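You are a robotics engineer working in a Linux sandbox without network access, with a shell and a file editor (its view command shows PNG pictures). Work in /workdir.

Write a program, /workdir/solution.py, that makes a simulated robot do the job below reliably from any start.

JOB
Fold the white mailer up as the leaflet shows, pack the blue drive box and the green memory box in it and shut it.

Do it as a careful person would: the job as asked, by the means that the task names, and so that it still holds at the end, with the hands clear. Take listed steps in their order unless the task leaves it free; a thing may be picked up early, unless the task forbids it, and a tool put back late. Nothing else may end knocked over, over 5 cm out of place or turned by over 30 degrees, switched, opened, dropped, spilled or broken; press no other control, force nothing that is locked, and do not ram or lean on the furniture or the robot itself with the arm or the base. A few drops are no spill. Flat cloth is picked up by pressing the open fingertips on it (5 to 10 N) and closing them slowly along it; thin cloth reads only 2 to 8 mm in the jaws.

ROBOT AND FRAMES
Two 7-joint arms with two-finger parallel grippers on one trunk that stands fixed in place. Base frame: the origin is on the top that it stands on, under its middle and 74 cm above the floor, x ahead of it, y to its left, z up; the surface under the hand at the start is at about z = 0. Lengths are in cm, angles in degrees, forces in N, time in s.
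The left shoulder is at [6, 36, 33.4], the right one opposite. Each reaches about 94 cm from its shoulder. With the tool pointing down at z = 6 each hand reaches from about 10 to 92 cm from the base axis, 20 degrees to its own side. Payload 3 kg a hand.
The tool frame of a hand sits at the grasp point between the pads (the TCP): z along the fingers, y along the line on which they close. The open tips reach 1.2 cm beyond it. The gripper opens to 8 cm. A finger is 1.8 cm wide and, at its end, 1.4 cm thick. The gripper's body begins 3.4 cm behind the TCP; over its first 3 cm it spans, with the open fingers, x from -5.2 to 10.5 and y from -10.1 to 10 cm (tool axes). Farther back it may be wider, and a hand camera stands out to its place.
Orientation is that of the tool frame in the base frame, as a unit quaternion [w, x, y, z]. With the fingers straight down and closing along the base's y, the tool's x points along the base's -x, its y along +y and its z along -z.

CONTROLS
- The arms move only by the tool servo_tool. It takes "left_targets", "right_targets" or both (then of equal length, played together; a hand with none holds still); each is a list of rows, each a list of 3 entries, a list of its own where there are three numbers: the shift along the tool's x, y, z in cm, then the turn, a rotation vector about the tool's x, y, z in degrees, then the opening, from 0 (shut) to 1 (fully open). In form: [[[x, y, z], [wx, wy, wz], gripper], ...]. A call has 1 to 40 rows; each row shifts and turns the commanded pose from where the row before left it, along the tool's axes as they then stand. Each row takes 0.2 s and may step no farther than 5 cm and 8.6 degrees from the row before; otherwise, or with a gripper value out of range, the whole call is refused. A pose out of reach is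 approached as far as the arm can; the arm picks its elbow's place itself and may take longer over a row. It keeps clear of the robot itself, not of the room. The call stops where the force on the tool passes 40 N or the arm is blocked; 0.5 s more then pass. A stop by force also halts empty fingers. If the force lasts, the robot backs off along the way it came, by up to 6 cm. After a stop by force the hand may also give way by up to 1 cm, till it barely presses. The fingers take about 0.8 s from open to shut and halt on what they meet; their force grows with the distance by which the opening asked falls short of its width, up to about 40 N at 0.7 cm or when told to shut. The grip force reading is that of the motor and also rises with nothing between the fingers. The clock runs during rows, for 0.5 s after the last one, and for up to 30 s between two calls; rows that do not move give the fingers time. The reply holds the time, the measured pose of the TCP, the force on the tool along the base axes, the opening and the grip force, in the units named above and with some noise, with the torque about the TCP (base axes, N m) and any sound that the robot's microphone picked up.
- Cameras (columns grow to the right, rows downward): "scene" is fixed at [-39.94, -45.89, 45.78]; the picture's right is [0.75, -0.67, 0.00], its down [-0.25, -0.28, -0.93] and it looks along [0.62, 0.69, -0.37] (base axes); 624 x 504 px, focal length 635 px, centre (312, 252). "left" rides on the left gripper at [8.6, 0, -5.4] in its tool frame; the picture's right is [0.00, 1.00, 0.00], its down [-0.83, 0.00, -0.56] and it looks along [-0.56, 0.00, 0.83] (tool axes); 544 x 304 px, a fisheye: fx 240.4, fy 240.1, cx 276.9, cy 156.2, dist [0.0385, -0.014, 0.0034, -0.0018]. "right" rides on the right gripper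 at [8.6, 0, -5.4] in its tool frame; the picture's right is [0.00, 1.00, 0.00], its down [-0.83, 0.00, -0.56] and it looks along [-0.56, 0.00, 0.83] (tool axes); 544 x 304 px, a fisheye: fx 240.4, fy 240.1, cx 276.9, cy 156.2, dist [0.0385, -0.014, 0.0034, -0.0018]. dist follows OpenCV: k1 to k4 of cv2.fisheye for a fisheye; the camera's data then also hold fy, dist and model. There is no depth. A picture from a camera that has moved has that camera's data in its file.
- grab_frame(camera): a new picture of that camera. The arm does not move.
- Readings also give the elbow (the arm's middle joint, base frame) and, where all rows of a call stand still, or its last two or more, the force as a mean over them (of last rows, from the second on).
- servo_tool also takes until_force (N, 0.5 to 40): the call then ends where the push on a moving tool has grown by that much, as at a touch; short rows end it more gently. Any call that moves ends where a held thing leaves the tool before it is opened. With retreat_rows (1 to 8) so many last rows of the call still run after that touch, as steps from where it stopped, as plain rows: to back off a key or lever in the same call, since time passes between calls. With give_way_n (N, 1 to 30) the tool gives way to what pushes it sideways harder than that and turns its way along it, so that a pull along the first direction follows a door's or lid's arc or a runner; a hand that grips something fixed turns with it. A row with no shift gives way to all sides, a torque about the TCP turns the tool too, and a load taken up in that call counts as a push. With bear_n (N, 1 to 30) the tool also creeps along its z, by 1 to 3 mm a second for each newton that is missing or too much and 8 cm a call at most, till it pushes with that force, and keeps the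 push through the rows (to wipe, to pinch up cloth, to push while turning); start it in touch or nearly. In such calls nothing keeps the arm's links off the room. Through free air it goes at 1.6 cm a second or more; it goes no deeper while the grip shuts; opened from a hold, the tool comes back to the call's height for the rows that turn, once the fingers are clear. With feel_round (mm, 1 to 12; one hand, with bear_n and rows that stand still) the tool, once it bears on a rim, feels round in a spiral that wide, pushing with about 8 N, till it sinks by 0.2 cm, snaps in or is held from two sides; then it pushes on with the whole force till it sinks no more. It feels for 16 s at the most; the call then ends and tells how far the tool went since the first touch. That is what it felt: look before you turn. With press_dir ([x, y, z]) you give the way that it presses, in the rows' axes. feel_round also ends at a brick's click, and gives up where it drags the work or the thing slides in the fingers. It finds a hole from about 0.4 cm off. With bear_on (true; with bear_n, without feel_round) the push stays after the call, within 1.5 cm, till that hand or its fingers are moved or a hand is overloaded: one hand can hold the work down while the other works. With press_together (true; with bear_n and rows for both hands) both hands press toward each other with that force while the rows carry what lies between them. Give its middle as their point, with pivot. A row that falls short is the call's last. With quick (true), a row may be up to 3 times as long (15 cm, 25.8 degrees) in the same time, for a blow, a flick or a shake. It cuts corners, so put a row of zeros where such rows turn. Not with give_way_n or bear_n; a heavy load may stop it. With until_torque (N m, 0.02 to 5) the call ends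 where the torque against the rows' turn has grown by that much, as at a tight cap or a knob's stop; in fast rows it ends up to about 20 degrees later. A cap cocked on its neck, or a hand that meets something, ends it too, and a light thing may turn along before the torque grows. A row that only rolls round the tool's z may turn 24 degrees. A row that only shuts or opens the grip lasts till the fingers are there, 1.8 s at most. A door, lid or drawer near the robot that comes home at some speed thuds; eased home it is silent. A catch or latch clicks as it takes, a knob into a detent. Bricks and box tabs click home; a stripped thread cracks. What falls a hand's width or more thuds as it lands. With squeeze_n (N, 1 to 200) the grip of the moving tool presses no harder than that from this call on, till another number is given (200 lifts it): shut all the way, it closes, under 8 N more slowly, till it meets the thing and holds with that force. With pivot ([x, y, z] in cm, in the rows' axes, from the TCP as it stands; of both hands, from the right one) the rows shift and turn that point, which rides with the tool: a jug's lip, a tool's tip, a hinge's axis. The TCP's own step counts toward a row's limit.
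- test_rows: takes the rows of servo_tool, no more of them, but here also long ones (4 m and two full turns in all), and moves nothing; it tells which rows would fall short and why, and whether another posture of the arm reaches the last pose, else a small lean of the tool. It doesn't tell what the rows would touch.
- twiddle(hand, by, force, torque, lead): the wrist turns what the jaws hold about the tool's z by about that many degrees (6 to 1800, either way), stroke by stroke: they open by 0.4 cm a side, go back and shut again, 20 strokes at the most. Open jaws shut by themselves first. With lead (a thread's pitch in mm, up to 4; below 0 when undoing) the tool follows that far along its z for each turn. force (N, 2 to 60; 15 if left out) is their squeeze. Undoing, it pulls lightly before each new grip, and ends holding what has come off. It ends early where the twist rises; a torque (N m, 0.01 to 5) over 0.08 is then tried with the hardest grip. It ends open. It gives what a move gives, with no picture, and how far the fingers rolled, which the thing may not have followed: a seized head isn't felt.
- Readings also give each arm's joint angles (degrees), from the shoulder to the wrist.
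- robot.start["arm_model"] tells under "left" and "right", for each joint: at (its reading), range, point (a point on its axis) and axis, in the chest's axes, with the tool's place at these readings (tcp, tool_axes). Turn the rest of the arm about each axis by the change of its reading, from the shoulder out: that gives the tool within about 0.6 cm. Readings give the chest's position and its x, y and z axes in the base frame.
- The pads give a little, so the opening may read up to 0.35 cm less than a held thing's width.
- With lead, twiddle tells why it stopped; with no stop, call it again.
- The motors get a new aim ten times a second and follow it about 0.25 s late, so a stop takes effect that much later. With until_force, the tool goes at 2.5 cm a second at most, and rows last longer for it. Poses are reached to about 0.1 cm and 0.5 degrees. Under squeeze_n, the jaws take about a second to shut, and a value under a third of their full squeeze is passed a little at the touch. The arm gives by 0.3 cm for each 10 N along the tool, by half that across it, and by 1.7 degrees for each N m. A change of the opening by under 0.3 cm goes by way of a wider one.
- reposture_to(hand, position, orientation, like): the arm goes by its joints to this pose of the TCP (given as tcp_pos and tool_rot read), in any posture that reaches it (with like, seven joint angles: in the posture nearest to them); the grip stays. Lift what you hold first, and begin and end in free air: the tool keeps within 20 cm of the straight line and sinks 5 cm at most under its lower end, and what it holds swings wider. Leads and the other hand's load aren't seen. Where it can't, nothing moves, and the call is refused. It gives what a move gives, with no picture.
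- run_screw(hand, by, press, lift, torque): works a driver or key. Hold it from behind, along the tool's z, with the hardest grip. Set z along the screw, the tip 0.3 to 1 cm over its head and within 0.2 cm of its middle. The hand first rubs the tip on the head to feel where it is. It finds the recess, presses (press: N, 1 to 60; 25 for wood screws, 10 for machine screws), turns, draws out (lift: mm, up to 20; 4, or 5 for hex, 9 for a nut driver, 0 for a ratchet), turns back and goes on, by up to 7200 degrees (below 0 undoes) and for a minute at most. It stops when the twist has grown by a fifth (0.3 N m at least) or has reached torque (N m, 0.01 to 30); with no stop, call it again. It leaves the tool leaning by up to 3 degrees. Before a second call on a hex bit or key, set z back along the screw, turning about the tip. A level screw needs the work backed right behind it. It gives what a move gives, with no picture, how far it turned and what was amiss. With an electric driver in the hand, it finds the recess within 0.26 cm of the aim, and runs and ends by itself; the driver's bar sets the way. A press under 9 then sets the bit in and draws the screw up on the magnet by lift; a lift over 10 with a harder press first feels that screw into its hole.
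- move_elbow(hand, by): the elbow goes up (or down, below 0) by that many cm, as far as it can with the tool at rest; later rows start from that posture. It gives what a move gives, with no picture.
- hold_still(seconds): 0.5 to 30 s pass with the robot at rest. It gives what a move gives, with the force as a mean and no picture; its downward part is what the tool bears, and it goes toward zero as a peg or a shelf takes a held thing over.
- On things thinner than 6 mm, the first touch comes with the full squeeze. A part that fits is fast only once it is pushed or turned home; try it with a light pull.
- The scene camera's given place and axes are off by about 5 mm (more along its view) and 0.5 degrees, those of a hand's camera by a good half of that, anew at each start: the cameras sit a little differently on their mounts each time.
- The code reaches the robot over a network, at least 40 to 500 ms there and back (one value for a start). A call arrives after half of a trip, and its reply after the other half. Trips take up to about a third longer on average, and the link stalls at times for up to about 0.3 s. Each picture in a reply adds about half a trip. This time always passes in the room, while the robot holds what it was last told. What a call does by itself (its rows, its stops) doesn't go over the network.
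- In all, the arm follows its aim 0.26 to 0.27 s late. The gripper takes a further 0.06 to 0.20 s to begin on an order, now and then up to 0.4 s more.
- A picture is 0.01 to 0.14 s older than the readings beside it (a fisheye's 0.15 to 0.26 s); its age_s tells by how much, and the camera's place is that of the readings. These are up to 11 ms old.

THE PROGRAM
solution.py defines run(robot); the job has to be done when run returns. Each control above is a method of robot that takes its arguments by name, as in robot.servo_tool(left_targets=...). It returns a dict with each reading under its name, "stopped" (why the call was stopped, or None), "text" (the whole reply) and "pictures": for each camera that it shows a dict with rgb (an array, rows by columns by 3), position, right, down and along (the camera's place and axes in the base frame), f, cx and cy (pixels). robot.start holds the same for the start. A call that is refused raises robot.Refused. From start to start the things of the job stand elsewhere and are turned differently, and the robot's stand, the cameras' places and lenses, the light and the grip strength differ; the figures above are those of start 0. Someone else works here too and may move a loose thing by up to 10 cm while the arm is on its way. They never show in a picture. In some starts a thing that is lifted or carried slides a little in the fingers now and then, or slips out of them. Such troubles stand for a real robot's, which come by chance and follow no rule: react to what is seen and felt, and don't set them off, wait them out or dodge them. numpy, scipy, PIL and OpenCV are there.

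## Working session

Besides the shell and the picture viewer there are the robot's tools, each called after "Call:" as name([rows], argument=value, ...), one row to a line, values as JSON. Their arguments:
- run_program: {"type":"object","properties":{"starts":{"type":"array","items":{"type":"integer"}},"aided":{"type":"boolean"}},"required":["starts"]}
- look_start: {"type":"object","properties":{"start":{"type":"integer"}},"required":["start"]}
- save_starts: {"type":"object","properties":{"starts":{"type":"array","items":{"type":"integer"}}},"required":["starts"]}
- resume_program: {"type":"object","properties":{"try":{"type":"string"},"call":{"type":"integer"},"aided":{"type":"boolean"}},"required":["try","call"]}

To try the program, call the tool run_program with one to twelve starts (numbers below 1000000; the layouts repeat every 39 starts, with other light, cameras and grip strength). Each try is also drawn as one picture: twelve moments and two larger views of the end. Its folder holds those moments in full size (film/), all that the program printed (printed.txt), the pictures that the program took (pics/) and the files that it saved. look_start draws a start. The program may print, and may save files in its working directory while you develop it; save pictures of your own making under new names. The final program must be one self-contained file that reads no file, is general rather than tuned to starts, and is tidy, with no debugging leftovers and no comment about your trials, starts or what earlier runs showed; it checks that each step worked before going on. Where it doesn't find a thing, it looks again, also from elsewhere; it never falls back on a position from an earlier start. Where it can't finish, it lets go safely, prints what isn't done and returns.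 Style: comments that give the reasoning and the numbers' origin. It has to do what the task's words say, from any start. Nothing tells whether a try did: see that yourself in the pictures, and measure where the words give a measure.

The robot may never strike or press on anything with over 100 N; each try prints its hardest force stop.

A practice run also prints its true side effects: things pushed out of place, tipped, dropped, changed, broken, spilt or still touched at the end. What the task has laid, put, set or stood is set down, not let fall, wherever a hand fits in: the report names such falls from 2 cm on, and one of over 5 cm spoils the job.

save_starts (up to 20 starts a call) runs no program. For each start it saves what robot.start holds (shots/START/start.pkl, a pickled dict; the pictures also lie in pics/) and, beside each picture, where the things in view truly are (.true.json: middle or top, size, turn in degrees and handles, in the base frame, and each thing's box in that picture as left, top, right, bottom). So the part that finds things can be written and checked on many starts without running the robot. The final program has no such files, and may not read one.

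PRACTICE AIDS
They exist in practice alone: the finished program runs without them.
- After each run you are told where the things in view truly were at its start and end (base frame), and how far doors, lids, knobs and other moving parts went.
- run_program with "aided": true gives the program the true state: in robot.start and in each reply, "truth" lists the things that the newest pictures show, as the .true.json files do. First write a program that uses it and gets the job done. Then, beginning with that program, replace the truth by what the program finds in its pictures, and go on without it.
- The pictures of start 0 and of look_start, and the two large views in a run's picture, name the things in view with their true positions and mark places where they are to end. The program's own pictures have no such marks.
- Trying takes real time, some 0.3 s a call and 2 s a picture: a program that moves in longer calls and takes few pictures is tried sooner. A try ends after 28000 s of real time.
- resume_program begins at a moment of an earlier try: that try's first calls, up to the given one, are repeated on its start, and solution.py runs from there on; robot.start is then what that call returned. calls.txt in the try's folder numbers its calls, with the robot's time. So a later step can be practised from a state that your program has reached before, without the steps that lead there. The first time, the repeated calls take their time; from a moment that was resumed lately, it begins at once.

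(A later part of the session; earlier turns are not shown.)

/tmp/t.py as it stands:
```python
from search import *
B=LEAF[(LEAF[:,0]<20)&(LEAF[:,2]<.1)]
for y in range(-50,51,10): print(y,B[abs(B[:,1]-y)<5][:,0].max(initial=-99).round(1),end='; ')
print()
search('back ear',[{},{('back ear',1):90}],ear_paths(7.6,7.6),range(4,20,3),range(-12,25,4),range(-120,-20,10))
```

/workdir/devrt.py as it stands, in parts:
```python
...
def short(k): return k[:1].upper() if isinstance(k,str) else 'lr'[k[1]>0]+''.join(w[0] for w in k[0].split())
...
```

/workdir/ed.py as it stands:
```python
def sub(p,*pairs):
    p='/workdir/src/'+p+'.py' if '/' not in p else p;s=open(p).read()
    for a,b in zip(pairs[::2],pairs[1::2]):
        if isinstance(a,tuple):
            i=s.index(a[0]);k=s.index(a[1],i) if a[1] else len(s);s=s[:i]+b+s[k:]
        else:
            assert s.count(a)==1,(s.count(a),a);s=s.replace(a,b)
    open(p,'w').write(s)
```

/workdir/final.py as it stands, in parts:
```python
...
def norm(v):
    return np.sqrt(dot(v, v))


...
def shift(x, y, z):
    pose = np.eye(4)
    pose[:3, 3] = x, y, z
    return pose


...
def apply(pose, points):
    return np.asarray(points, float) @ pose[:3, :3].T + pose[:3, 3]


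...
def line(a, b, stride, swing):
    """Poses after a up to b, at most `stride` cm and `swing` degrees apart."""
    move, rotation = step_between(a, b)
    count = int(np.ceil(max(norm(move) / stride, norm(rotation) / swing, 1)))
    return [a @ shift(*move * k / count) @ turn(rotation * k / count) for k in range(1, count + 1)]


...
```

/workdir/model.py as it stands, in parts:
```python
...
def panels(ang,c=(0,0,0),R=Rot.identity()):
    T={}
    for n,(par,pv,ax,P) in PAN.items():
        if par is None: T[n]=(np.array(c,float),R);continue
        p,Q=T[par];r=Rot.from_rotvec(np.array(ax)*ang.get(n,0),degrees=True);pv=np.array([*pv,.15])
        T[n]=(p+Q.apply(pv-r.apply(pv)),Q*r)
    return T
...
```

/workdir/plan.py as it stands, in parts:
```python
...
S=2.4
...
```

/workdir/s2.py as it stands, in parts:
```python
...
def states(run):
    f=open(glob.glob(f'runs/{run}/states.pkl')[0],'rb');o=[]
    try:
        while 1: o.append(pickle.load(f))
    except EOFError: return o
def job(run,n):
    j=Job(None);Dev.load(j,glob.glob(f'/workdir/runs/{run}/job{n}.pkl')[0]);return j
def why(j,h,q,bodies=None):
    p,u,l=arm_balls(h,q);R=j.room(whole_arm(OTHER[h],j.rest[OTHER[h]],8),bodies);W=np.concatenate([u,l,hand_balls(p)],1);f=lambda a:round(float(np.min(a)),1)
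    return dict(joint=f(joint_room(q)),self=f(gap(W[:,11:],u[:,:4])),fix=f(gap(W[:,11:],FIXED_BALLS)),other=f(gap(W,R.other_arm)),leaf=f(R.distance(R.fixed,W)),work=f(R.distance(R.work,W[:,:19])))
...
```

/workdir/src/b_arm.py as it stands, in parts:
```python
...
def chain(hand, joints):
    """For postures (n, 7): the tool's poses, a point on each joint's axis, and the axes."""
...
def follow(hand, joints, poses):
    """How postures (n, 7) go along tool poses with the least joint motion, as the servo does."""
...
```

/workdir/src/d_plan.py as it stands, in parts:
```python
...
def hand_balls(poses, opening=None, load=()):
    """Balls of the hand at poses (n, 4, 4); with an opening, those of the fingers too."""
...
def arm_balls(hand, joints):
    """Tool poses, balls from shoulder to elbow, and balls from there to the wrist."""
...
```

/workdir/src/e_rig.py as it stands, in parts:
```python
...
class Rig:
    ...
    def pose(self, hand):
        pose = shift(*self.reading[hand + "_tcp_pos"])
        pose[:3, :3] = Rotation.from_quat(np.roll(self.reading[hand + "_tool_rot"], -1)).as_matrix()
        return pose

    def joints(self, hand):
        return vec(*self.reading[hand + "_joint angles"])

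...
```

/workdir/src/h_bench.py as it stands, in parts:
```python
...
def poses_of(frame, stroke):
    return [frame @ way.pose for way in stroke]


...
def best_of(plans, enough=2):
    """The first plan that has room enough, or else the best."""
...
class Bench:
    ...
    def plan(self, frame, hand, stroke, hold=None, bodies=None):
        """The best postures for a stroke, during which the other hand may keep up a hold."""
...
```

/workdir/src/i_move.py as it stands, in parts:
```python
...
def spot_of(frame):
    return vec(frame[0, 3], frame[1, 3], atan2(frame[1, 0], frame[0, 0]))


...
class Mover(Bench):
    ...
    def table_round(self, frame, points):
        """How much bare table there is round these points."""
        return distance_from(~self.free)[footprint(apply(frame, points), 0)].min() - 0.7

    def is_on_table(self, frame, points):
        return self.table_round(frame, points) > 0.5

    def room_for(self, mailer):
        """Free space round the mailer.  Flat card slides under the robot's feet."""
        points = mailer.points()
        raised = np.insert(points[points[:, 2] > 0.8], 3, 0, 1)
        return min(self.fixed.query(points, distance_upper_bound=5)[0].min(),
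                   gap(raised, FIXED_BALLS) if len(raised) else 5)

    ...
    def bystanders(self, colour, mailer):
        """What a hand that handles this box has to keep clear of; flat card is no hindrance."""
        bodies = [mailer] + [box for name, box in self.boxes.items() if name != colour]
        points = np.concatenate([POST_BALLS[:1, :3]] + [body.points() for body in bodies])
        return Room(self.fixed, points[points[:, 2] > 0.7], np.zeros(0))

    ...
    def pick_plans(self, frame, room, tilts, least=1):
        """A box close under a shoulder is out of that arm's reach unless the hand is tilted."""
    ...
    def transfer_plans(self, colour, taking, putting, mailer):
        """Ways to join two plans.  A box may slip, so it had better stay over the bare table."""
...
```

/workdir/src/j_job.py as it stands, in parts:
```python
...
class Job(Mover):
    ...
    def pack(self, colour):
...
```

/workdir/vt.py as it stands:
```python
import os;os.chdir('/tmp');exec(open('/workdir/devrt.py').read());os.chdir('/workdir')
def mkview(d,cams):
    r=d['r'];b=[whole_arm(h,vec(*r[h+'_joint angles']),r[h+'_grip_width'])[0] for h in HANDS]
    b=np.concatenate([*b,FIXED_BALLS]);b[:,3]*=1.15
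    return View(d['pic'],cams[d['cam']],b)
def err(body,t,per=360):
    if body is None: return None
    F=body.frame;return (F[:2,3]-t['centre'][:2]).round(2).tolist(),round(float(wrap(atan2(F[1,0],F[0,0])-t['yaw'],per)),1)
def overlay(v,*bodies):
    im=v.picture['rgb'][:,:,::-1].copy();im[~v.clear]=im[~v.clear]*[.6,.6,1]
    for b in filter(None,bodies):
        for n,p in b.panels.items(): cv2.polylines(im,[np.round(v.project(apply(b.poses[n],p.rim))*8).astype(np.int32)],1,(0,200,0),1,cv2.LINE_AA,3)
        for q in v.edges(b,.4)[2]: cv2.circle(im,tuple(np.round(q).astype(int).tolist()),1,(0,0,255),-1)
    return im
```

View /workdir/runs/123_start1050/film.png

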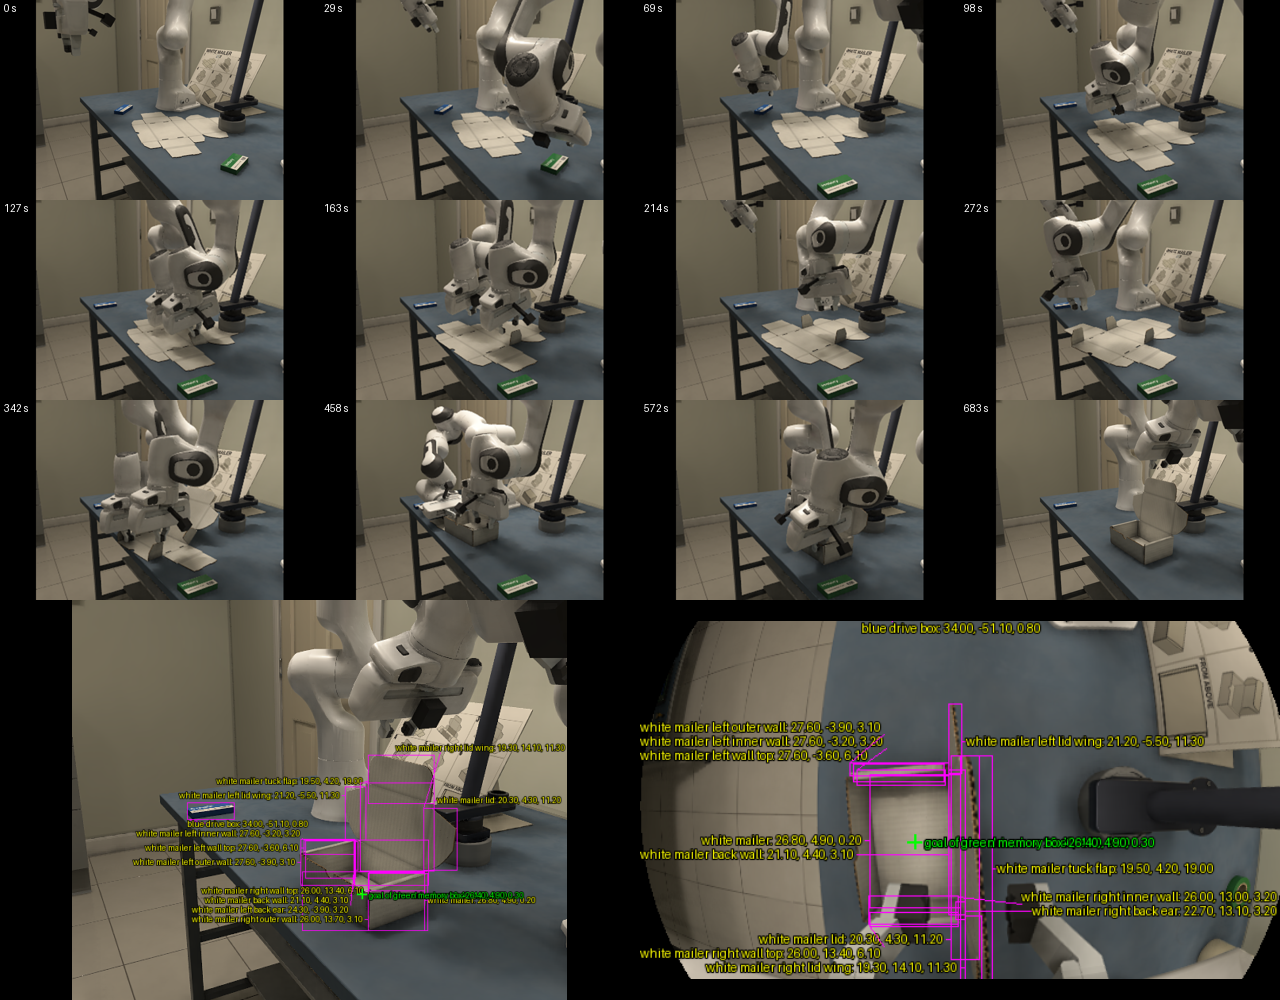

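```bash
cd /workdir && cat src/b_arm.py; grep -n "def pick" -A62 src/g_strokes.py; cat > t2.py <<'E'
from s2 import *
j=job('123_start1050',227)
R=Rig.__new__(Rig)
for r in states('123_start1050'):
    if 230<=r['n']<=237:
        R.reading=r;q=R.joints('left');print(r['n'],why(j,'left',q),R.pose('left')[:3,2].round(2).tolist())
        if r['n'] in(236,237): print(r['text'])
E
python3 t2.py
```

```text
# ---------------------------------------------------------------- the arms
# Link lengths and joint ranges are those of robot.start["arm_model"].  The left arm's
# readings mirror the right arm's, so one chain serves both.

SHOULDER = vec(6, -36, 33.4)
UPPER_ARM, FOREARM, ELBOW_OFFSET, WRIST_OFFSET, HAND_LENGTH = 31.6, 38.4, 8.25, 8.8, 20.7
JOINT_LOW = vec(-164, -99, -164, 55, -164, -33, -209)  # a straighter arm swings its elbow at will
JOINT_HIGH = vec(164, 99, 164, 174, 164, 179, 119)
MIRROR = {"left": vec(1, -1, 1), "right": vec(1, 1, 1)}


def swung(v, axis, angle):
    """v, at right angles to the axis, turned about it."""
    return v * cos(angle)[..., None] + np.cross(axis, v) * sin(angle)[..., None]


def angle_about(axis, a, b):
    return atan2(dot(np.cross(a, b), axis), dot(a, b))


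def chain(hand, joints):
    """For postures (n, 7): the tool's poses, a point on each joint's axis, and the axes."""
    q = np.atleast_2d(joints).T
    axes = [np.tile(vec(0, 1, 0), (q.shape[1], 1)), np.tile(vec(0, 0, 1), (q.shape[1], 1))]
    # Each axis is the last but one, turned about the last; joint 6 counts the same way as 4.
    for angle in q:
        axes.append(swung(axes[-2], axes[-1], angle))
    tool_y, axes = axes[-1], np.stack(axes[1:-1], 1)
    z3, z4, z5, z6, z7 = axes[:, 2], axes[:, 3], axes[:, 4], axes[:, 5], axes[:, 6]
    shoulder = SHOULDER + 0 * z3
    elbow = shoulder + UPPER_ARM * z3 + ELBOW_OFFSET * np.cross(z4, z3)
    wrist = elbow + FOREARM * z5 - ELBOW_OFFSET * np.cross(z4, z5)
    flange = wrist + WRIST_OFFSET * np.cross(z7, z6)
    mirror = MIRROR[hand]
    poses = np.tile(np.eye(4), (len(z3), 1, 1))
    columns = np.cross(tool_y, z7), tool_y * mirror[1], z7, flange + HAND_LENGTH * z7
    poses[:, :3] = np.stack(columns, -1) * mirror[:, None]
    points = np.stack([shoulder, shoulder, shoulder, elbow, wrist, wrist, flange], 1)
    return poses, points * mirror, axes * mirror


def postures(hand, pose, spacing=4):
    """All postures within the joints' ranges that give this pose, sampled along joint 7."""
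    mirror = MIRROR[hand]
    x, y, z, tcp = pose[:3].T * mirror
    y = y * mirror[1]
    q7 = np.repeat(np.arange(JOINT_LOW[6], JOINT_HIGH[6], spacing), 4)
    wrist_branch = np.resize([1, 1, -1, -1], len(q7))
    shoulder_branch = np.resize([1, -1], len(q7))
    offset = np.outer(sin(q7), y) - np.outer(cos(q7), x)
    z6 = np.outer(sin(q7), x) + np.outer(cos(q7), y)
    reach = tcp - HAND_LENGTH * z - WRIST_OFFSET * offset - SHOULDER
    span, toward = norm(reach), unit(reach)
    # The triangle shoulder, elbow, wrist fixes joint 4 and the forearm's angle to its base line.
    upper, fore = np.hypot(UPPER_ARM, ELBOW_OFFSET), np.hypot(FOREARM, ELBOW_OFFSET)
    q4 = (180 + atan2(ELBOW_OFFSET, UPPER_ARM) + atan2(ELBOW_OFFSET, FOREARM)
          - acos((upper ** 2 + fore ** 2 - span ** 2) / (2 * upper * fore)))
    slant = acos((fore ** 2 + span ** 2 - upper ** 2) / (2 * fore * span))
    slant += atan2(ELBOW_OFFSET, FOREARM)
    ratio = cos(slant) / np.hypot(toward @ z, dot(toward, offset))
    q6 = wrap(atan2(dot(toward, offset), toward @ z) + wrist_branch * acos(ratio))
    z5 = np.outer(cos(q6), z) + sin(q6)[:, None] * offset
    z4 = unit(np.cross(toward, z5))
    z3 = swung(z5, z4, -q4)
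    q1 = atan2(z3[:, 1] * shoulder_branch, z3[:, 0] * shoulder_branch)
    z2 = np.stack([-sin(q1), cos(q1), 0 * q1], 1)
    q = np.stack([q1, shoulder_branch * acos(z3[:, 2]), angle_about(z3, z2, z4), q4,
                  angle_about(z5, z4, z6), q6, q7], 1)
    return q[(np.abs(ratio) < 1) & np.all((q > JOINT_LOW) & (q < JOINT_HIGH), 1)]


def follow(hand, joints, poses):
    """How postures (n, 7) go along tool poses with the least joint motion, as the servo does."""
    q, track = np.array(joints, float), []
    for pose in poses:
        for _ in range(2):
            now, points, axes = chain(hand, q)
            axes = axes * MIRROR[hand][1]
            twist = np.cross(now[:, :3, :3], pose[:3, :3], axisa=1, axisb=0).sum(1) / 2
            error = np.concatenate([(pose[:3, 3] - now[:, :3, 3]) / 20, twist], 1)
            jacobian = np.concatenate([np.cross(axes, now[:, None, :3, 3] - points) / 20, axes], 2)
            gram = jacobian.transpose(0, 2, 1) @ jacobian + 1e-4 * np.eye(6)
            q = q + np.degrees(jacobian @ np.linalg.solve(gram, error[..., None]))[..., 0]
        track.append(q)
    return np.stack(track, 1)


264:def pick(along, rotation):
265-    """Take a box across its width; in the box's own frame."""
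266-    return [tips((along, 0, z), (0, 0, -1), rotation, opening, stride) for z, opening, stride in (
267-        (8, 8, 2.5), (2.5, 8, 2.5), (0.5, 8, 0.5), (0.5, 0, 1), (0.5, 0, 1), (4, 0, 1))]
268-
269-
270-def put(grip, width, height, away=(0, 0, 1)):
271-    """Set down a box held by this grip, coming from `away`; in the frame where it is to lie."""
272-    def at(distance, opening, stride):
273-        return Way(shift(*vec(*away) * distance) @ grip, opening, stride)
274-
275-    return [at(height, 0, 1), at(1.2, 0, 1), at(0.1, 0, 0.3),
276-            *[at(0.1, width + 0.7, 1)] * 4, at(8, width + 0.7, 1.5)]
277-
278-
279-def pack(colour):
280-    """Ways to put a box into the mailer.  The hand's body is twice as wide as the mailer is deep,
281-    so only the short green box can be laid on the bottom, from front to back.  The blue one
282-    goes across it, with the hand pitched to pass between the lid and the front wall."""
283-    if colour == "green":
284-        grips = [tips((0, 0.3, z), (0, 0, 0), attitude(1, -90, 0, pitch), 0)
285-                 for pitch, z in ((8, 1.95), (16, 2.3))]
286-    else:
287-        grips = [tips((0, 0.5, 4.15), (0, 0, 0), attitude(side, swivel, 0, 26), 0)
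288-                 for swivel in (-24, 156) for side in (1, -1)]
289-    return [put(grip.pose, BOX_SIZE[colour][1], 8, (0, -0.2, 1)) for grip in grips]
290-
291-
292-def centre_box(colour, x, y):
293-    """Drag a box in the mailer away from the front and side walls, where the lid's flaps go down.
294-    The hand stays 2.4 cm off the middle, so that the low end of its body dips in beside the far side."""
295-    side, off = np.copysign(1, x), np.clip(abs(x) + 1.5, 2.4, 5.2)
296-    top = vec(side * off, np.clip(y, -1.5, 0), 1.9 if colour == "green" else 3.5)
297-    stroke = drag(top, attitude(side, -90, -7, 7), vec(0.85 * side * (2.4 - off), 1.3, 0))
298-    over_rim = shift(0, -1, 4)
299-    return [carried(stroke[0], over_rim), *stroke, carried(stroke[-1], over_rim)]
300-
230 {'joint': 2.9, 'self': 6.3, 'fix': 10.4, 'other': 36.4, 'leaf': 7.1, 'work': 7.1} [-0.0, 0.0, -1.0]
232 {'joint': 4.4, 'self': 10.7, 'fix': 10.7, 'other': 35.4, 'leaf': 7.1, 'work': 7.1} [0.0, 0.0, -1.0]
233 {'joint': 7.0, 'self': 11.6, 'fix': 17.2, 'other': 33.9, 'leaf': 7.1, 'work': 7.1} [-0.02, -0.06, -1.0]
234 {'joint': 10.0, 'self': 15.4, 'fix': 21.3, 'other': 29.3, 'leaf': 7.1, 'work': 7.1} [-0.09, -0.07, -0.99]
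235 {'joint': 8.4, 'self': 13.8, 'fix': 16.2, 'other': 25.1, 'leaf': 7.1, 'work': 6.7} [-0.14, -0.02, -0.99]
236 {'joint': 8.7, 'self': 12.4, 'fix': 15.1, 'other': 29.5, 'leaf': 7.1, 'work': 1.2} [-0.14, -0.01, -0.99]
time: 616.4
left_tcp_pos: [26.81, 4.83, 5.82]
left_tool_rot: [0.004, 0.996, 0.049, -0.069]
left_contact_force: [0.1, 0.6, 0.5]
left_wrist_torque: [0.02, 0.01, 0.0]
left_grip_width: 4.41
left_grip_force: 27.4
left_joint angles: [3.6, 16.5, 44.2, 156.6, -17.4, 16.9, -110.4]
left_elbow: [20.41, 29.21, 61.85]
right_tcp_pos: [31.12, -44.0, 36.71]
right_tool_rot: [-0.294, 0.001, 0.956, 0.002]
right_contact_force: [1.0, 0.9, -0.4]
right_wrist_torque: [0.02, 0.0, -0.02]
right_grip_width: 3.08
right_grip_force: 0.1
right_joint angles: [-15.7, -29.8, 3.1, 141.0, -5.8, 102.1, -12.8]
right_elbow: [-2.07, -33.25, 64.92]
left joints allow a turn about the tool's z of: [130.0, -260.0]
the left forearm leant on something, up to 24 N
chest position: [0.02, 0.02, 33.4]
chest axes: [[1.0, 0.0, 0.0], [0.0, 1.0, 0.0], [0.0, 0.0, 1.0]]
stops so far: 1
stopped in row 11 (left hand): the arm was blocked (forearm on something outside); the commanded pose is now the measured one
237 {'joint': 10.1, 'self': 15.1, 'fix': 21.4, 'other': 29.2, 'leaf': 7.1, 'work': 7.1} [-0.08, -0.08, -0.99]
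time: 620.3
left_tcp_pos: [36.22, 9.87, 16.4]
left_tool_rot: [0.005, 0.781, 0.622, -0.054]
left_contact_force: [0.6, -0.6, -1.0]
left_wrist_torque: [-0.01, 0.03, -0.02]
left_grip_width: 0.0
left_grip_force: 22.5
left_joint angles: [-23.5, -14.7, 66.3, 153.8, 33.5, 37.5, -88.7]
left_elbow: [4.56, 27.25, 64.85]
right_tcp_pos: [31.12, -43.99, 36.72]
right_tool_rot: [-0.294, 0.001, 0.956, 0.002]
right_contact_force: [0.1, -0.3, 0.2]
right_wrist_torque: [-0.05, -0.03, 0.03]
right_grip_width: 3.08
right_grip_force: 0.1
right_joint angles: [-15.7, -29.8, 3.2, 141.0, -5.8, 102.1, -12.8]
right_elbow: [-2.08, -33.09, 64.89]
left joints allow a turn about the tool's z of: [130.0, -230.0]
chest position: [0.02, 0.02, 33.4]
chest axes: [[1.0, 0.0001, 0.0], [-0.0001, 1.0, 0.0], [0.0, 0.0, 1.0]]
heard: thud
stops so far: 1
stopped in row 17 (left hand): the held thing left the tool; the commanded pose is now the measured one
```

```bash
cd /workdir && cat > t2.py <<'E'
from s2 import *
j=job('123_start1050',227)
R=Rig.__new__(Rig);S={r['n']:r for r in states('123_start1050')}
R.reading=S[236];q=R.joints('left');P236=R.pose('left')
p,u,l=arm_balls('left',q);B=np.concatenate([l[0],hand_balls(p)[0][14:]])
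for k,b_ in enumerate(B):
    o=[(norm(apply(j.mailer.poses[n],pn.points)-b_[:3]).min()-b_[3],short(n)) for n,pn in j.mailer.panels.items()]
    print(k,b_,min(o))
print('tuck',apply(j.mailer.poses['tuck'],j.mailer.panels['tuck'].points).min(0),apply(j.mailer.poses['tuck'],j.mailer.panels['tuck'].points).max(0))
R.reading=S[235];q=R.joints('left');P=R.pose('left')
t=follow('left',[q],line(P,P236,1,5))[0];print(t[-1],why(j,'left',t[-1]))
R.reading=S[230];q=R.joints('left');P=R.pose('left');path=[]
for n in(232,233,234,235,236):
    R.reading=S[n];path=line(P,R.pose('left'),1,5);P=path[-1];q=follow('left',[q],path)[0][-1];print(n,q,R.joints('left'))
q=follow('left',[q],line(P,shift(0,0,-2.7)@P,1,5))[0][-1];print(q,why(j,'left',q))
print(GRID[j.table].min(0),GRID[j.table].max(0))
E
python3 t2.py; grep -l "leant on" runs/*/log.txt | tail -30; grep -h "leant on" runs/1[0-2]*/log.txt | wc -l
```

```text
0 [21.3 15.8 44.7  4.2] (np.float64(19.87801063953021), 'T')
1 [18.8 13.3 40.7  3.2] (np.float64(16.30750272516277), 'T')
2 [18.1 11.7 36.5  3.2] (np.float64(11.887523384764055), 'T')
3 [17.4 10.3 32.8  3.4] (np.float64(7.857894924282691), 'T')
4 [18.6  9.5 27.8  5. ] (np.float64(1.2036486781147389), 'T')
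5 [22.7 11.5 27.2  5. ] (np.float64(2.238373070196195), 'T')
6 [26.3 13.3 26.7  5. ] (np.float64(4.9514476786382655), 'T')
7 [27.8  9.1 26.5  4.7] (np.float64(5.657942542933831), 'T')
8 [29.2 -1.3 18.2  2.7] (np.float64(6.442737147805604), 'T')
9 [27.9 11.3 18.2  2.7] (np.float64(6.431192681993537), 'T')
10 [28.6  5.  18.4  4.5] (np.float64(4.673482447066737), 'T')
11 [29.1  5.1 22.4  4.5] (np.float64(5.608215693359465), 'T')
12 [29.7  5.1 26.3  4.6] (np.float64(7.036924452621927), 'T')
13 [30.2  5.2 29.9  4.6] (np.float64(9.281360309669592), 'T')
14 [24.2  4.6 12.2  2.2] (np.float64(2.014018803344605), 'L')
15 [33.9  5.5 12.9  1.2] (np.float64(5.893249395430978), 'F')
16 [36.7  5.8 10.9  2.1] (np.float64(4.342954516947428), 'F')
tuck [18.6 -3.  16.4] [20.3 11.3 21.6]
[   5.4   15.9   42.9  156.7  -15.4   16.8 -111.8] {'joint': 8.6, 'self': 12.7, 'fix': 15.1, 'other': 29.2, 'leaf': 7.1, 'work': 1.2}
232 [-96.2 -14.3 133.1 164.4  61.2  11.6 -23.2] [-91.6 -16.  129.1 163.8  64.5  13.5 -25.7]
233 [-30.2 -12.3  66.3 160.1  33.   28.  -46.8] [-32.6 -13.3  69.1 159.9  34.9  28.7 -48.1]
234 [-17.1 -12.2  59.6 154.1  29.   36.7 -87. ] [-18.4 -12.7  61.1 154.   29.8  36.9 -87.5]
235 [  -8.9    1.4   62.3  157.2   12.6   26.6 -132.5] [  -7.8    1.5   61.3  157.2   12.6   26.6 -132.5]
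236 [   4.9   16.1   43.3  156.7  -16.    16.8 -111.4] [   3.6   16.5   44.2  156.6  -17.4   16.9 -110.4]
[  13.3   21.2   32.9  155.   -23.7   13.  -106.1] {'joint': 9.5, 'self': 13.0, 'fix': 14.9, 'other': 30.7, 'leaf': 7.1, 'work': -1.5}
[-29. -75.   0.] [40. 43.  0.]
runs/009_start10/log.txt
runs/053_start10/log.txt
runs/054_start10/log.txt
runs/063_start10/log.txt
runs/068_start10/log.txt
runs/106_start1018/log.txt
runs/123_start1050/log.txt
2
```

```bash
cd /workdir && cat > t2.py <<'E'
from s2 import *
j=job('123_start1050',227);colour='green'
def plans(frame):
    mailer = j.mailer.at(frame)
    for taking in j.pick_plans(j.boxes[colour].frame, j.bystanders(colour, mailer), (0,)):
        print('taking',taking.hand,taking.rating,spot_of(taking.frame@taking.stroke[0].pose))
        for stroke in pack(colour):
            putting = j.plan(frame, taking.hand, stroke, None, [mailer]);print(' put',putting.rating)
            if putting.rating > 1 and j.room_for(mailer) > 1:
                for p in islice(j.transfer_plans(colour, taking, putting, mailer), 14):
                    P=np.array([w.pose[:3,3] for w in p.flight]);print('   ',round(p.rating,2),'maxx',P[:,0].max().round(),'maxz',P[:,2].max().round(),'minroom',min(j.table_round(w.pose,[(0,0,0)]) for w in p.flight).round(1),p.taking.starts[p.taking.hand]);yield p
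t=time.time();L=list(plans(j.mailer.frame));print(time.time()-t)
p=best_of(L,1.5);h='left'
before, after = poses_of(p.taking.frame, p.taking.stroke), poses_of(p.putting.frame, p.putting.stroke)
for st in (2.5,1,.3):
    path=[before[0]]
    for P in before+[w.pose for w in p.flight]+after[:3]: path+=line(path[-1],P,st,4*st)
    T=follow(h,[p.taking.starts[h]],path)[0];print(st,T[-1],why(j,h,T[-1]),np.abs(np.diff(T,axis=0)).max())
    if st==2.5: print(T[:12])
E
python3 t2.py
```

```text
taking left 2.673415020391725 [ 34.9  24.9 179.3]
 put 2.581659480413238
    0.61 maxx 35.0 maxz 11.0 minroom 5.3 [-20.4  -6.2  47.4 171.3  19.6  13.6   7. ]
    -2.47 maxx 35.0 maxz 11.0 minroom 5.3 [ -29.1   25.8   61.3  145.4  131.6  -30.7 -107. ]
    1.21 maxx 35.0 maxz 11.0 minroom 5.3 [-49.9 -18.2  86.3 167.8  54.6  22.4 -17. ]
    0.89 maxx 38.0 maxz 11.0 minroom 2.3 [ -3.9  -5.1  28.2 171.7  10.8  13.   13. ]
    -3.05 maxx 38.0 maxz 11.0 minroom 2.3 [ -24.5   23.2   55.8  144.3  137.5  -28.9 -113. ]
    -0.31 maxx 35.0 maxz 11.0 minroom 5.3 [-110.1    7.   123.6  171.   -24.7   14.2   37. ]
    -0.11 maxx 35.0 maxz 16.0 minroom 5.3 [-110.1    7.   123.6  171.   -24.7   14.2   37. ]
    -3.29 maxx 35.0 maxz 16.0 minroom 5.3 [ -14.5   19.6   43.5  142.4  148.8  -26.5 -125. ]
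    -1.25 maxx 35.0 maxz 16.0 minroom 5.3 [-51.9 -38.2  92.9 165.1  74.5  39.9 -29. ]
    -2.73 maxx 35.0 maxz 16.0 minroom 5.3 [ -14.5   19.6   43.5  142.4  148.8  -26.5 -125. ]
    1.62 maxx 38.0 maxz 16.0 minroom 2.3 [-49.9 -18.2  86.3 167.8  54.6  22.4 -17. ]
    -3.94 maxx 38.0 maxz 16.0 minroom 2.3 [  -9.    18.3   36.7  141.7  154.3  -25.7 -131. ]
    -1.3 maxx 35.0 maxz 16.0 minroom 5.3 [ 16.5  -4.6   5.1 171.9   1.9  12.7  19. ]
    0.44 maxx 35.0 maxz 26.0 minroom 5.3 [ 56.   -5.6 -39.9 171.5 -15.9  13.3  31. ]
 put 2.6356858364785056
    0.88 maxx 35.0 maxz 11.0 minroom 5.3 [ -3.9  -5.1  28.2 171.7  10.8  13.   13. ]
    -4.33 maxx 35.0 maxz 11.0 minroom 5.3 [ -24.5   23.2   55.8  144.3  137.5  -28.9 -113. ]
    0.95 maxx 35.0 maxz 11.0 minroom 5.3 [-49.9 -18.2  86.3 167.8  54.6  22.4 -17. ]
    0.88 maxx 38.0 maxz 11.0 minroom 2.3 [ -3.9  -5.1  28.2 171.7  10.8  13.   13. ]
    -5.04 maxx 38.0 maxz 11.0 minroom 2.3 [ -19.7   21.2   49.8  143.3  143.2  -27.5 -119. ]
    1.2 maxx 35.0 maxz 11.0 minroom 5.3 [-49.9 -18.2  86.3 167.8  54.6  22.4 -17. ]
    0.53 maxx 35.0 maxz 17.0 minroom 5.3 [ 37.7  -4.8 -18.9 171.8  -7.   12.8  25. ]
    -5.23 maxx 35.0 maxz 17.0 minroom 5.3 [  -3.2   17.4   29.5  141.1  159.7  -25.1 -137. ]
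    0.78 maxx 35.0 maxz 17.0 minroom 5.3 [ 37.7  -4.8 -18.9 171.8  -7.   12.8  25. ]
    -4.59 maxx 35.0 maxz 17.0 minroom 5.3 [  -3.2   17.4   29.5  141.1  159.7  -25.1 -137. ]
    1.31 maxx 38.0 maxz 17.0 minroom 2.3 [-49.9 -18.2  86.3 167.8  54.6  22.4 -17. ]
    -5.94 maxx 38.0 maxz 17.0 minroom 2.3 [  -3.2   17.4   29.5  141.1  159.7  -25.1 -137. ]
    0.39 maxx 35.0 maxz 17.0 minroom 5.3 [ 16.5  -4.6   5.1 171.9   1.9  12.7  19. ]
    0.95 maxx 35.0 maxz 26.0 minroom 5.3 [ 56.   -5.6 -39.9 171.5 -15.9  13.3  31. ]
taking left 1.1508867642086242 [34.9 24.9 -0.7]
 put 2.581659480413238
    -0.88 maxx 35.0 maxz 11.0 minroom 5.3 [ -32.5   -7.8   62.1  170.7   28.4   14.7 -179. ]
    -9.31 maxx 35.0 maxz 11.0 minroom 5.3 [  53.4   18.8  -39.6  142.  -152.   -26.   -11. ]
    -1.07 maxx 35.0 maxz 11.0 minroom 5.3 [  16.5   -4.6    5.1  171.9    1.9   12.7 -161. ]
    -1.01 maxx 38.0 maxz 11.0 minroom 2.3 [  16.5   -4.6    5.1  171.9    1.9   12.7 -161. ]
    -9.34 maxx 38.0 maxz 11.0 minroom 2.3 [  53.4   18.8  -39.6  142.  -152.   -26.   -11. ]
    -1.03 maxx 35.0 maxz 11.0 minroom 5.3 [  16.5   -4.6    5.1  171.9    1.9   12.7 -161. ]
    -1.07 maxx 35.0 maxz 16.0 minroom 5.3 [  16.5   -4.6    5.1  171.9    1.9   12.7 -161. ]
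    -10.31 maxx 35.0 maxz 16.0 minroom 5.3 [ -3.2  17.4  29.5 141.1 159.7 -25.1  43. ]
    -1.07 maxx 35.0 maxz 16.0 minroom 5.3 [  16.5   -4.6    5.1  171.9    1.9   12.7 -161. ]
    -10.48 maxx 35.0 maxz 16.0 minroom 5.3 [ -3.2  17.4  29.5 141.1 159.7 -25.1  43. ]
    -1.06 maxx 38.0 maxz 16.0 minroom 2.3 [  16.5   -4.6    5.1  171.9    1.9   12.7 -161. ]
    -9.55 maxx 38.0 maxz 16.0 minroom 2.3 [  41.7   16.9  -25.2  140.8 -162.8  -24.8    1. ]
    -1.09 maxx 35.0 maxz 16.0 minroom 5.3 [  16.5   -4.6    5.1  171.9    1.9   12.7 -161. ]
    -11.61 maxx 35.0 maxz 16.0 minroom 5.3 [ -3.2  17.4  29.5 141.1 159.7 -25.1  43. ]
 put 2.6356858364785056
    0.59 maxx 35.0 maxz 11.0 minroom 5.3 [ -20.4   -6.2   47.4  171.3   19.6   13.6 -173. ]
    -9.62 maxx 35.0 maxz 11.0 minroom 5.3 [  47.7   17.7  -32.6  141.3 -157.4  -25.3   -5. ]
    0.48 maxx 35.0 maxz 11.0 minroom 5.3 [  37.7   -4.8  -18.9  171.8   -7.    12.8 -155. ]
    0.44 maxx 38.0 maxz 11.0 minroom 2.3 [  37.7   -4.8  -18.9  171.8   -7.    12.8 -155. ]
    -9.83 maxx 38.0 maxz 11.0 minroom 2.3 [  47.7   17.7  -32.6  141.3 -157.4  -25.3   -5. ]
    0.6 maxx 35.0 maxz 11.0 minroom 5.3 [ -20.4   -6.2   47.4  171.3   19.6   13.6 -173. ]
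    0.47 maxx 35.0 maxz 17.0 minroom 5.3 [  37.7   -4.8  -18.9  171.8   -7.    12.8 -155. ]
    -10.68 maxx 35.0 maxz 17.0 minroom 5.3 [ -3.2  17.4  29.5 141.1 159.7 -25.1  43. ]
    0.49 maxx 35.0 maxz 17.0 minroom 5.3 [  37.7   -4.8  -18.9  171.8   -7.    12.8 -155. ]
    -11.07 maxx 35.0 maxz 17.0 minroom 5.3 [ -3.2  17.4  29.5 141.1 159.7 -25.1  43. ]
    0.6 maxx 38.0 maxz 17.0 minroom 2.3 [ -20.4   -6.2   47.4  171.3   19.6   13.6 -173. ]
    -10.79 maxx 38.0 maxz 17.0 minroom 2.3 [ -3.2  17.4  29.5 141.1 159.7 -25.1  43. ]
    0.52 maxx 35.0 maxz 17.0 minroom 5.3 [  37.7   -4.8  -18.9  171.8   -7.    12.8 -155. ]
    -12.19 maxx 35.0 maxz 17.0 minroom 5.3 [ -3.2  17.4  29.5 141.1 159.7 -25.1  43. ]
taking right 2.9840408862136187 [ 34.9  24.9 179.3]
 put 1.4392623592539993
    -12.32 maxx 35.0 maxz 11.0 minroom 5.3 [ 98.8  49.  -40.3  95.5  39.2  50.5  43. ]
    1.37 maxx 35.0 maxz 11.0 minroom 5.3 [ 17.   63.2  61.   93.4 -61.5  62.7  97. ]
    -12.34 maxx 35.0 maxz 11.0 minroom 5.3 [ 98.8  49.  -40.3  95.5  39.2  50.5  43. ]
    -12.51 maxx 35.0 maxz 11.0 minroom 5.3 [-81.2 -49.  139.7  95.5  39.2  50.5  43. ]
    1.63 maxx 35.0 maxz 11.0 minroom 5.3 [ 17.   63.2  61.   93.4 -61.5  62.7  97. ]
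    -12.25 maxx 35.0 maxz 16.0 minroom 5.3 [ 98.8  49.  -40.3  95.5  39.2  50.5  43. ]
    1.67 maxx 35.0 maxz 16.0 minroom 5.3 [ 17.   63.2  61.   93.4 -61.5  62.7  97. ]
    -12.27 maxx 35.0 maxz 16.0 minroom 5.3 [ 98.8  49.  -40.3  95.5  39.2  50.5  43. ]
    -12.26 maxx 35.0 maxz 16.0 minroom 5.3 [ 98.8  49.  -40.3  95.5  39.2  50.5  43. ]
    1.68 maxx 35.0 maxz 16.0 minroom 5.3 [ 17.   63.2  61.   93.4 -61.5  62.7  97. ]
    -12.21 maxx 35.0 maxz 26.0 minroom 5.3 [ 98.8  49.  -40.3  95.5  39.2  50.5  43. ]
    1.73 maxx 35.0 maxz 26.0 minroom 5.3 [ 17.   63.2  61.   93.4 -61.5  62.7  97. ]
    -12.27 maxx 35.0 maxz 26.0 minroom 5.3 [ 98.8  49.  -40.3  95.5  39.2  50.5  43. ]
    1.73 maxx 35.0 maxz 26.0 minroom 5.3 [ 17.   63.2  61.   93.4 -61.5  62.7  97. ]
 put 2.620472913223415
    -12.06 maxx 35.0 maxz 11.0 minroom 5.3 [ 98.8  49.  -40.3  95.5  39.2  50.5  43. ]
    1.46 maxx 35.0 maxz 11.0 minroom 5.3 [ 25.5  52.7  47.   94.9 -46.3  53.7  91. ]
    -12.06 maxx 35.0 maxz 11.0 minroom 5.3 [ 98.8  49.  -40.3  95.5  39.2  50.5  43. ]
    -12.07 maxx 35.0 maxz 11.0 minroom 5.3 [ 98.8  49.  -40.3  95.5  39.2  50.5  43. ]
    2.67 maxx 35.0 maxz 11.0 minroom 5.3 [ 25.5  52.7  47.   94.9 -46.3  53.7  91. ]
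    -12.17 maxx 35.0 maxz 17.0 minroom 5.3 [-81.2 -49.  139.7  95.5  39.2  50.5  43. ]
    2.66 maxx 35.0 maxz 17.0 minroom 5.3 [ 25.5  52.7  47.   94.9 -46.3  53.7  91. ]
    -12.0 maxx 35.0 maxz 17.0 minroom 5.3 [ 98.8  49.  -40.3  95.5  39.2  50.5  43. ]
    -12.01 maxx 35.0 maxz 17.0 minroom 5.3 [ 98.8  49.  -40.3  95.5  39.2  50.5  43. ]
    2.67 maxx 35.0 maxz 17.0 minroom 5.3 [ 25.5  52.7  47.   94.9 -46.3  53.7  91. ]
    -11.95 maxx 35.0 maxz 26.0 minroom 5.3 [ 98.8  49.  -40.3  95.5  39.2  50.5  43. ]
    2.66 maxx 35.0 maxz 26.0 minroom 5.3 [ 25.5  52.7  47.   94.9 -46.3  53.7  91. ]
    -11.99 maxx 35.0 maxz 26.0 minroom 5.3 [ 98.8  49.  -40.3  95.5  39.2  50.5  43. ]
    2.65 maxx 35.0 maxz 26.0 minroom 5.3 [ 25.5  52.7  47.   94.9 -46.3  53.7  91. ]
taking right 2.9840408862136187 [34.9 24.9 -0.7]
 put 1.4392623592539993
    1.08 maxx 35.0 maxz 11.0 minroom 5.3 [ 17.   63.2  61.   93.4 -61.5  62.7 -83. ]
    -11.42 maxx 35.0 maxz 11.0 minroom 5.3 [  98.8   49.   -40.3   95.5   39.2   50.5 -137. ]
    1.07 maxx 35.0 maxz 11.0 minroom 5.3 [ 17.   63.2  61.   93.4 -61.5  62.7 -83. ]
    1.1 maxx 35.0 maxz 11.0 minroom 5.3 [ 17.   63.2  61.   93.4 -61.5  62.7 -83. ]
    -11.4 maxx 35.0 maxz 11.0 minroom 5.3 [  98.8   49.   -40.3   95.5   39.2   50.5 -137. ]
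    1.1 maxx 35.0 maxz 16.0 minroom 5.3 [ 17.   63.2  61.   93.4 -61.5  62.7 -83. ]
    -11.34 maxx 35.0 maxz 16.0 minroom 5.3 [  98.8   49.   -40.3   95.5   39.2   50.5 -137. ]
    1.08 maxx 35.0 maxz 16.0 minroom 5.3 [ 17.   63.2  61.   93.4 -61.5  62.7 -83. ]
    1.11 maxx 35.0 maxz 16.0 minroom 5.3 [ 17.   63.2  61.   93.4 -61.5  62.7 -83. ]
    -11.47 maxx 35.0 maxz 16.0 minroom 5.3 [ -81.2  -49.   139.7   95.5   39.2   50.5 -137. ]
    1.06 maxx 35.0 maxz 16.0 minroom 5.3 [ 17.   63.2  61.   93.4 -61.5  62.7 -83. ]
    1.11 maxx 35.0 maxz 26.0 minroom 5.3 [ 17.   63.2  61.   93.4 -61.5  62.7 -83. ]
    -11.25 maxx 35.0 maxz 26.0 minroom 5.3 [  98.8   49.   -40.3   95.5   39.2   50.5 -137. ]
    1.09 maxx 35.0 maxz 26.0 minroom 5.3 [ 17.   63.2  61.   93.4 -61.5  62.7 -83. ]
 put 2.620472913223415
    2.39 maxx 35.0 maxz 11.0 minroom 5.3 [ 17.   63.2  61.   93.4 -61.5  62.7 -83. ]
    -11.13 maxx 35.0 maxz 11.0 minroom 5.3 [  98.8   49.   -40.3   95.5   39.2   50.5 -137. ]
    1.36 maxx 35.0 maxz 11.0 minroom 5.3 [ 17.   63.2  61.   93.4 -61.5  62.7 -83. ]
    2.42 maxx 35.0 maxz 11.0 minroom 5.3 [ 17.   63.2  61.   93.4 -61.5  62.7 -83. ]
    -11.11 maxx 35.0 maxz 11.0 minroom 5.3 [  98.8   49.   -40.3   95.5   39.2   50.5 -137. ]
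    2.41 maxx 35.0 maxz 17.0 minroom 5.3 [ 17.   63.2  61.   93.4 -61.5  62.7 -83. ]
    -11.06 maxx 35.0 maxz 17.0 minroom 5.3 [  98.8   49.   -40.3   95.5   39.2   50.5 -137. ]
    2.39 maxx 35.0 maxz 17.0 minroom 5.3 [ 17.   63.2  61.   93.4 -61.5  62.7 -83. ]
    2.42 maxx 35.0 maxz 17.0 minroom 5.3 [ 17.   63.2  61.   93.4 -61.5  62.7 -83. ]
    -11.05 maxx 35.0 maxz 17.0 minroom 5.3 [  98.8   49.   -40.3   95.5   39.2   50.5 -137. ]
    2.34 maxx 35.0 maxz 17.0 minroom 5.3 [ 17.   63.2  61.   93.4 -61.5  62.7 -83. ]
    2.41 maxx 35.0 maxz 26.0 minroom 5.3 [ 17.   63.2  61.   93.4 -61.5  62.7 -83. ]
    -10.96 maxx 35.0 maxz 26.0 minroom 5.3 [  98.8   49.   -40.3   95.5   39.2   50.5 -137. ]
    2.39 maxx 35.0 maxz 26.0 minroom 5.3 [ 17.   63.2  61.   93.4 -61.5  62.7 -83. ]
6.686288595199585
2.5 [-27.4  50.   63.8 149.1 -75.7  40.5 -71.9] {'joint': 9.8, 'self': 8.7, 'fix': 13.9, 'other': 30.5, 'leaf': 7.1, 'work': 2.8} 43.262982972321865
[[ -49.9  -18.2   86.3  167.8   54.6   22.4  -17. ]
 [ -49.9  -18.2   86.3  167.8   54.6   22.4  -17. ]
 [ -69.2  -12.4  104.8  167.4   52.4   15.3  -16.2]
 [ -92.6  -13.2  129.3  165.4   59.3   11.9  -21.9]
 [-102.6  -17.9  141.2  162.1   71.8   11.7  -32.1]
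 [-108.   -23.1  147.8  158.6   82.7   12.1  -41.3]
 [-108.   -23.1  147.8  158.6   82.6   12.2  -41.3]
 [-108.   -23.1  147.8  158.6   82.6   12.2  -41.3]
 [-105.   -18.2  143.6  161.8   72.4   11.2  -32.8]
 [ -99.2  -12.8  135.7  165.3   58.7   10.5  -21.8]
 [ -99.1  -12.8  135.6  165.3   58.7   10.5  -21.7]
 [ -91.5   -8.4  125.4  166.6   42.3   11.   -16.9]]
1 [  11.9   21.2   34.4  155.2  -25.1   13.4 -104.7] {'joint': 9.4, 'self': 12.8, 'fix': 14.6, 'other': 30.5, 'leaf': 7.1, 'work': -1.3} 12.169831637592395
0.3 [  11.6   21.3   34.6  155.2  -25.5   13.4 -104.4] {'joint': 9.4, 'self': 12.8, 'fix': 14.6, 'other': 30.5, 'leaf': 7.1, 'work': -1.3} 3.7182159473027667
```

```bash
cd /workdir && cp -r src src_123 && cat dry.sh | cut -c1-300 && python3 - <<'E'
from ed import sub
sub('b_arm','''        for _ in range(2):
            now, points, axes = chain(hand, q)''','''        for _ in range(8):
            now, points, axes = chain(hand, q)''',
'''            q = q + np.degrees(jacobian @ np.linalg.solve(gram, error[..., None]))[..., 0]
''','''            step = np.degrees(jacobian @ np.linalg.solve(gram, error[..., None]))[..., 0]
            # Near a singular posture only short steps end where the real arm does.
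            size = np.abs(step).max(1, keepdims=True)
            q = q + step / np.maximum(size / 6, 1)
            if not np.any((size[:, 0] > 3) & np.all((q > JOINT_LOW) & (q < JOINT_HIGH), 1)):
                break
''')
sub('i_move','''A box may slip, so it had better stay over the bare table."""''','''A box may slip and tumble, so it had better stay well within the
        bare table, the more so the higher it is."""''',
'''            return sum(not self.is_on_table(way.pose, [(0, 0, 0)]) for way in flight)''',
'''            lack = [2 + way.pose[2, 3] / 4 - self.table_round(way.pose, [(0, 0, 0)]) for way in flight]
            return np.clip(lack, 0, 4).sum() / 4''')
E
sed -i "s/print('   ',round(p.rating,2)/(p.rating>1) and print('   ',round(p.rating,2)/;/if st==2.5/d" t2.py; python3 t2.py | head -40
```

```text
export OMP_NUM_THREADS=1 OPENBLAS_NUM_THREADS=1; (timeout ${3:-560} python t.py "$1" > /tmp/o1 2>&1 & timeout ${3:-560} python t.py "$2" > /tmp/o2 2>&1; wait); cat /tmp/o1 /tmp/o2 | uniq | cut -c1-250
taking left 2.647711544775911 [ 34.9  24.9 179.3]
 put 2.5816594839423517
    1.11 maxx 35.0 maxz 11.0 minroom 5.3 [-32.5  -7.8  62.1 170.7  28.4  14.7   1. ]
    1.12 maxx 38.0 maxz 11.0 minroom 2.3 [-32.5  -7.8  62.1 170.7  28.4  14.7   1. ]
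 put 2.635685826666191
    1.11 maxx 35.0 maxz 11.0 minroom 5.3 [-32.5  -7.8  62.1 170.7  28.4  14.7   1. ]
    1.03 maxx 35.0 maxz 11.0 minroom 5.3 [-20.4  -6.2  47.4 171.3  19.6  13.6   7. ]
    1.13 maxx 35.0 maxz 11.0 minroom 5.3 [-46.5 -13.5  80.7 168.9  45.8  18.7 -11. ]
    1.12 maxx 38.0 maxz 11.0 minroom 2.3 [-32.5  -7.8  62.1 170.7  28.4  14.7   1. ]
taking left 1.2020991281627105 [34.9 24.9 -0.7]
 put 2.5816594839423517
 put 2.635685826666191
taking right 2.984036592695605 [ 34.9  24.9 179.3]
 put 1.4357186994820317
    1.37 maxx 35.0 maxz 11.0 minroom 5.3 [ 17.   63.2  61.   93.4 -61.5  62.7  97. ]
    1.63 maxx 35.0 maxz 11.0 minroom 5.3 [ 17.   63.2  61.   93.4 -61.5  62.7  97. ]
    1.67 maxx 35.0 maxz 16.0 minroom 5.3 [ 17.   63.2  61.   93.4 -61.5  62.7  97. ]
    1.73 maxx 35.0 maxz 26.0 minroom 5.3 [ 17.   63.2  61.   93.4 -61.5  62.7  97. ]
    1.73 maxx 35.0 maxz 26.0 minroom 5.3 [ 17.   63.2  61.   93.4 -61.5  62.7  97. ]
    1.73 maxx 35.0 maxz 26.0 minroom 5.3 [ 17.   63.2  61.   93.4 -61.5  62.7  97. ]
 put 2.62047106249116
    1.46 maxx 35.0 maxz 11.0 minroom 5.3 [ 25.5  52.7  47.   94.9 -46.3  53.7  91. ]
    2.67 maxx 35.0 maxz 11.0 minroom 5.3 [ 25.5  52.7  47.   94.9 -46.3  53.7  91. ]
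    2.66 maxx 35.0 maxz 17.0 minroom 5.3 [ 25.5  52.7  47.   94.9 -46.3  53.7  91. ]
    2.65 maxx 35.0 maxz 26.0 minroom 5.3 [ 25.5  52.7  47.   94.9 -46.3  53.7  91. ]
    2.64 maxx 35.0 maxz 26.0 minroom 5.3 [ 25.5  52.7  47.   94.9 -46.3  53.7  91. ]
    2.62 maxx 35.0 maxz 26.0 minroom 5.3 [ 25.5  52.7  47.   94.9 -46.3  53.7  91. ]
taking right 2.984036592695605 [34.9 24.9 -0.7]
 put 1.4357186994820317
    1.08 maxx 35.0 maxz 11.0 minroom 5.3 [ 17.   63.2  61.   93.4 -61.5  62.7 -83. ]
    1.07 maxx 35.0 maxz 11.0 minroom 5.3 [ 17.   63.2  61.   93.4 -61.5  62.7 -83. ]
    1.09 maxx 35.0 maxz 11.0 minroom 5.3 [ 17.   63.2  61.   93.4 -61.5  62.7 -83. ]
    1.09 maxx 35.0 maxz 16.0 minroom 5.3 [ 17.   63.2  61.   93.4 -61.5  62.7 -83. ]
    1.08 maxx 35.0 maxz 16.0 minroom 5.3 [ 17.   63.2  61.   93.4 -61.5  62.7 -83. ]
    1.06 maxx 35.0 maxz 16.0 minroom 5.3 [ 17.   63.2  61.   93.4 -61.5  62.7 -83. ]
    1.08 maxx 35.0 maxz 26.0 minroom 5.3 [ 17.   63.2  61.   93.4 -61.5  62.7 -83. ]
    1.05 maxx 35.0 maxz 26.0 minroom 5.3 [ 17.   63.2  61.   93.4 -61.5  62.7 -83. ]
    1.1 maxx 35.0 maxz 26.0 minroom 5.3 [ 17.   63.2  61.   93.4 -61.5  62.7 -83. ]
 put 2.62047106249116
    2.39 maxx 35.0 maxz 11.0 minroom 5.3 [ 17.   63.2  61.   93.4 -61.5  62.7 -83. ]Traceback (most recent call last):
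  File "/workdir/t2.py", line 18, in <module>
    T=follow(h,[p.taking.starts[h]],path)[0];print(st,T[-1],why(j,h,T[-1]),np.abs(np.diff(T,axis=0)).max())
                ~~~~~~~~~~~~~~~^^^
KeyError: 'left'
```

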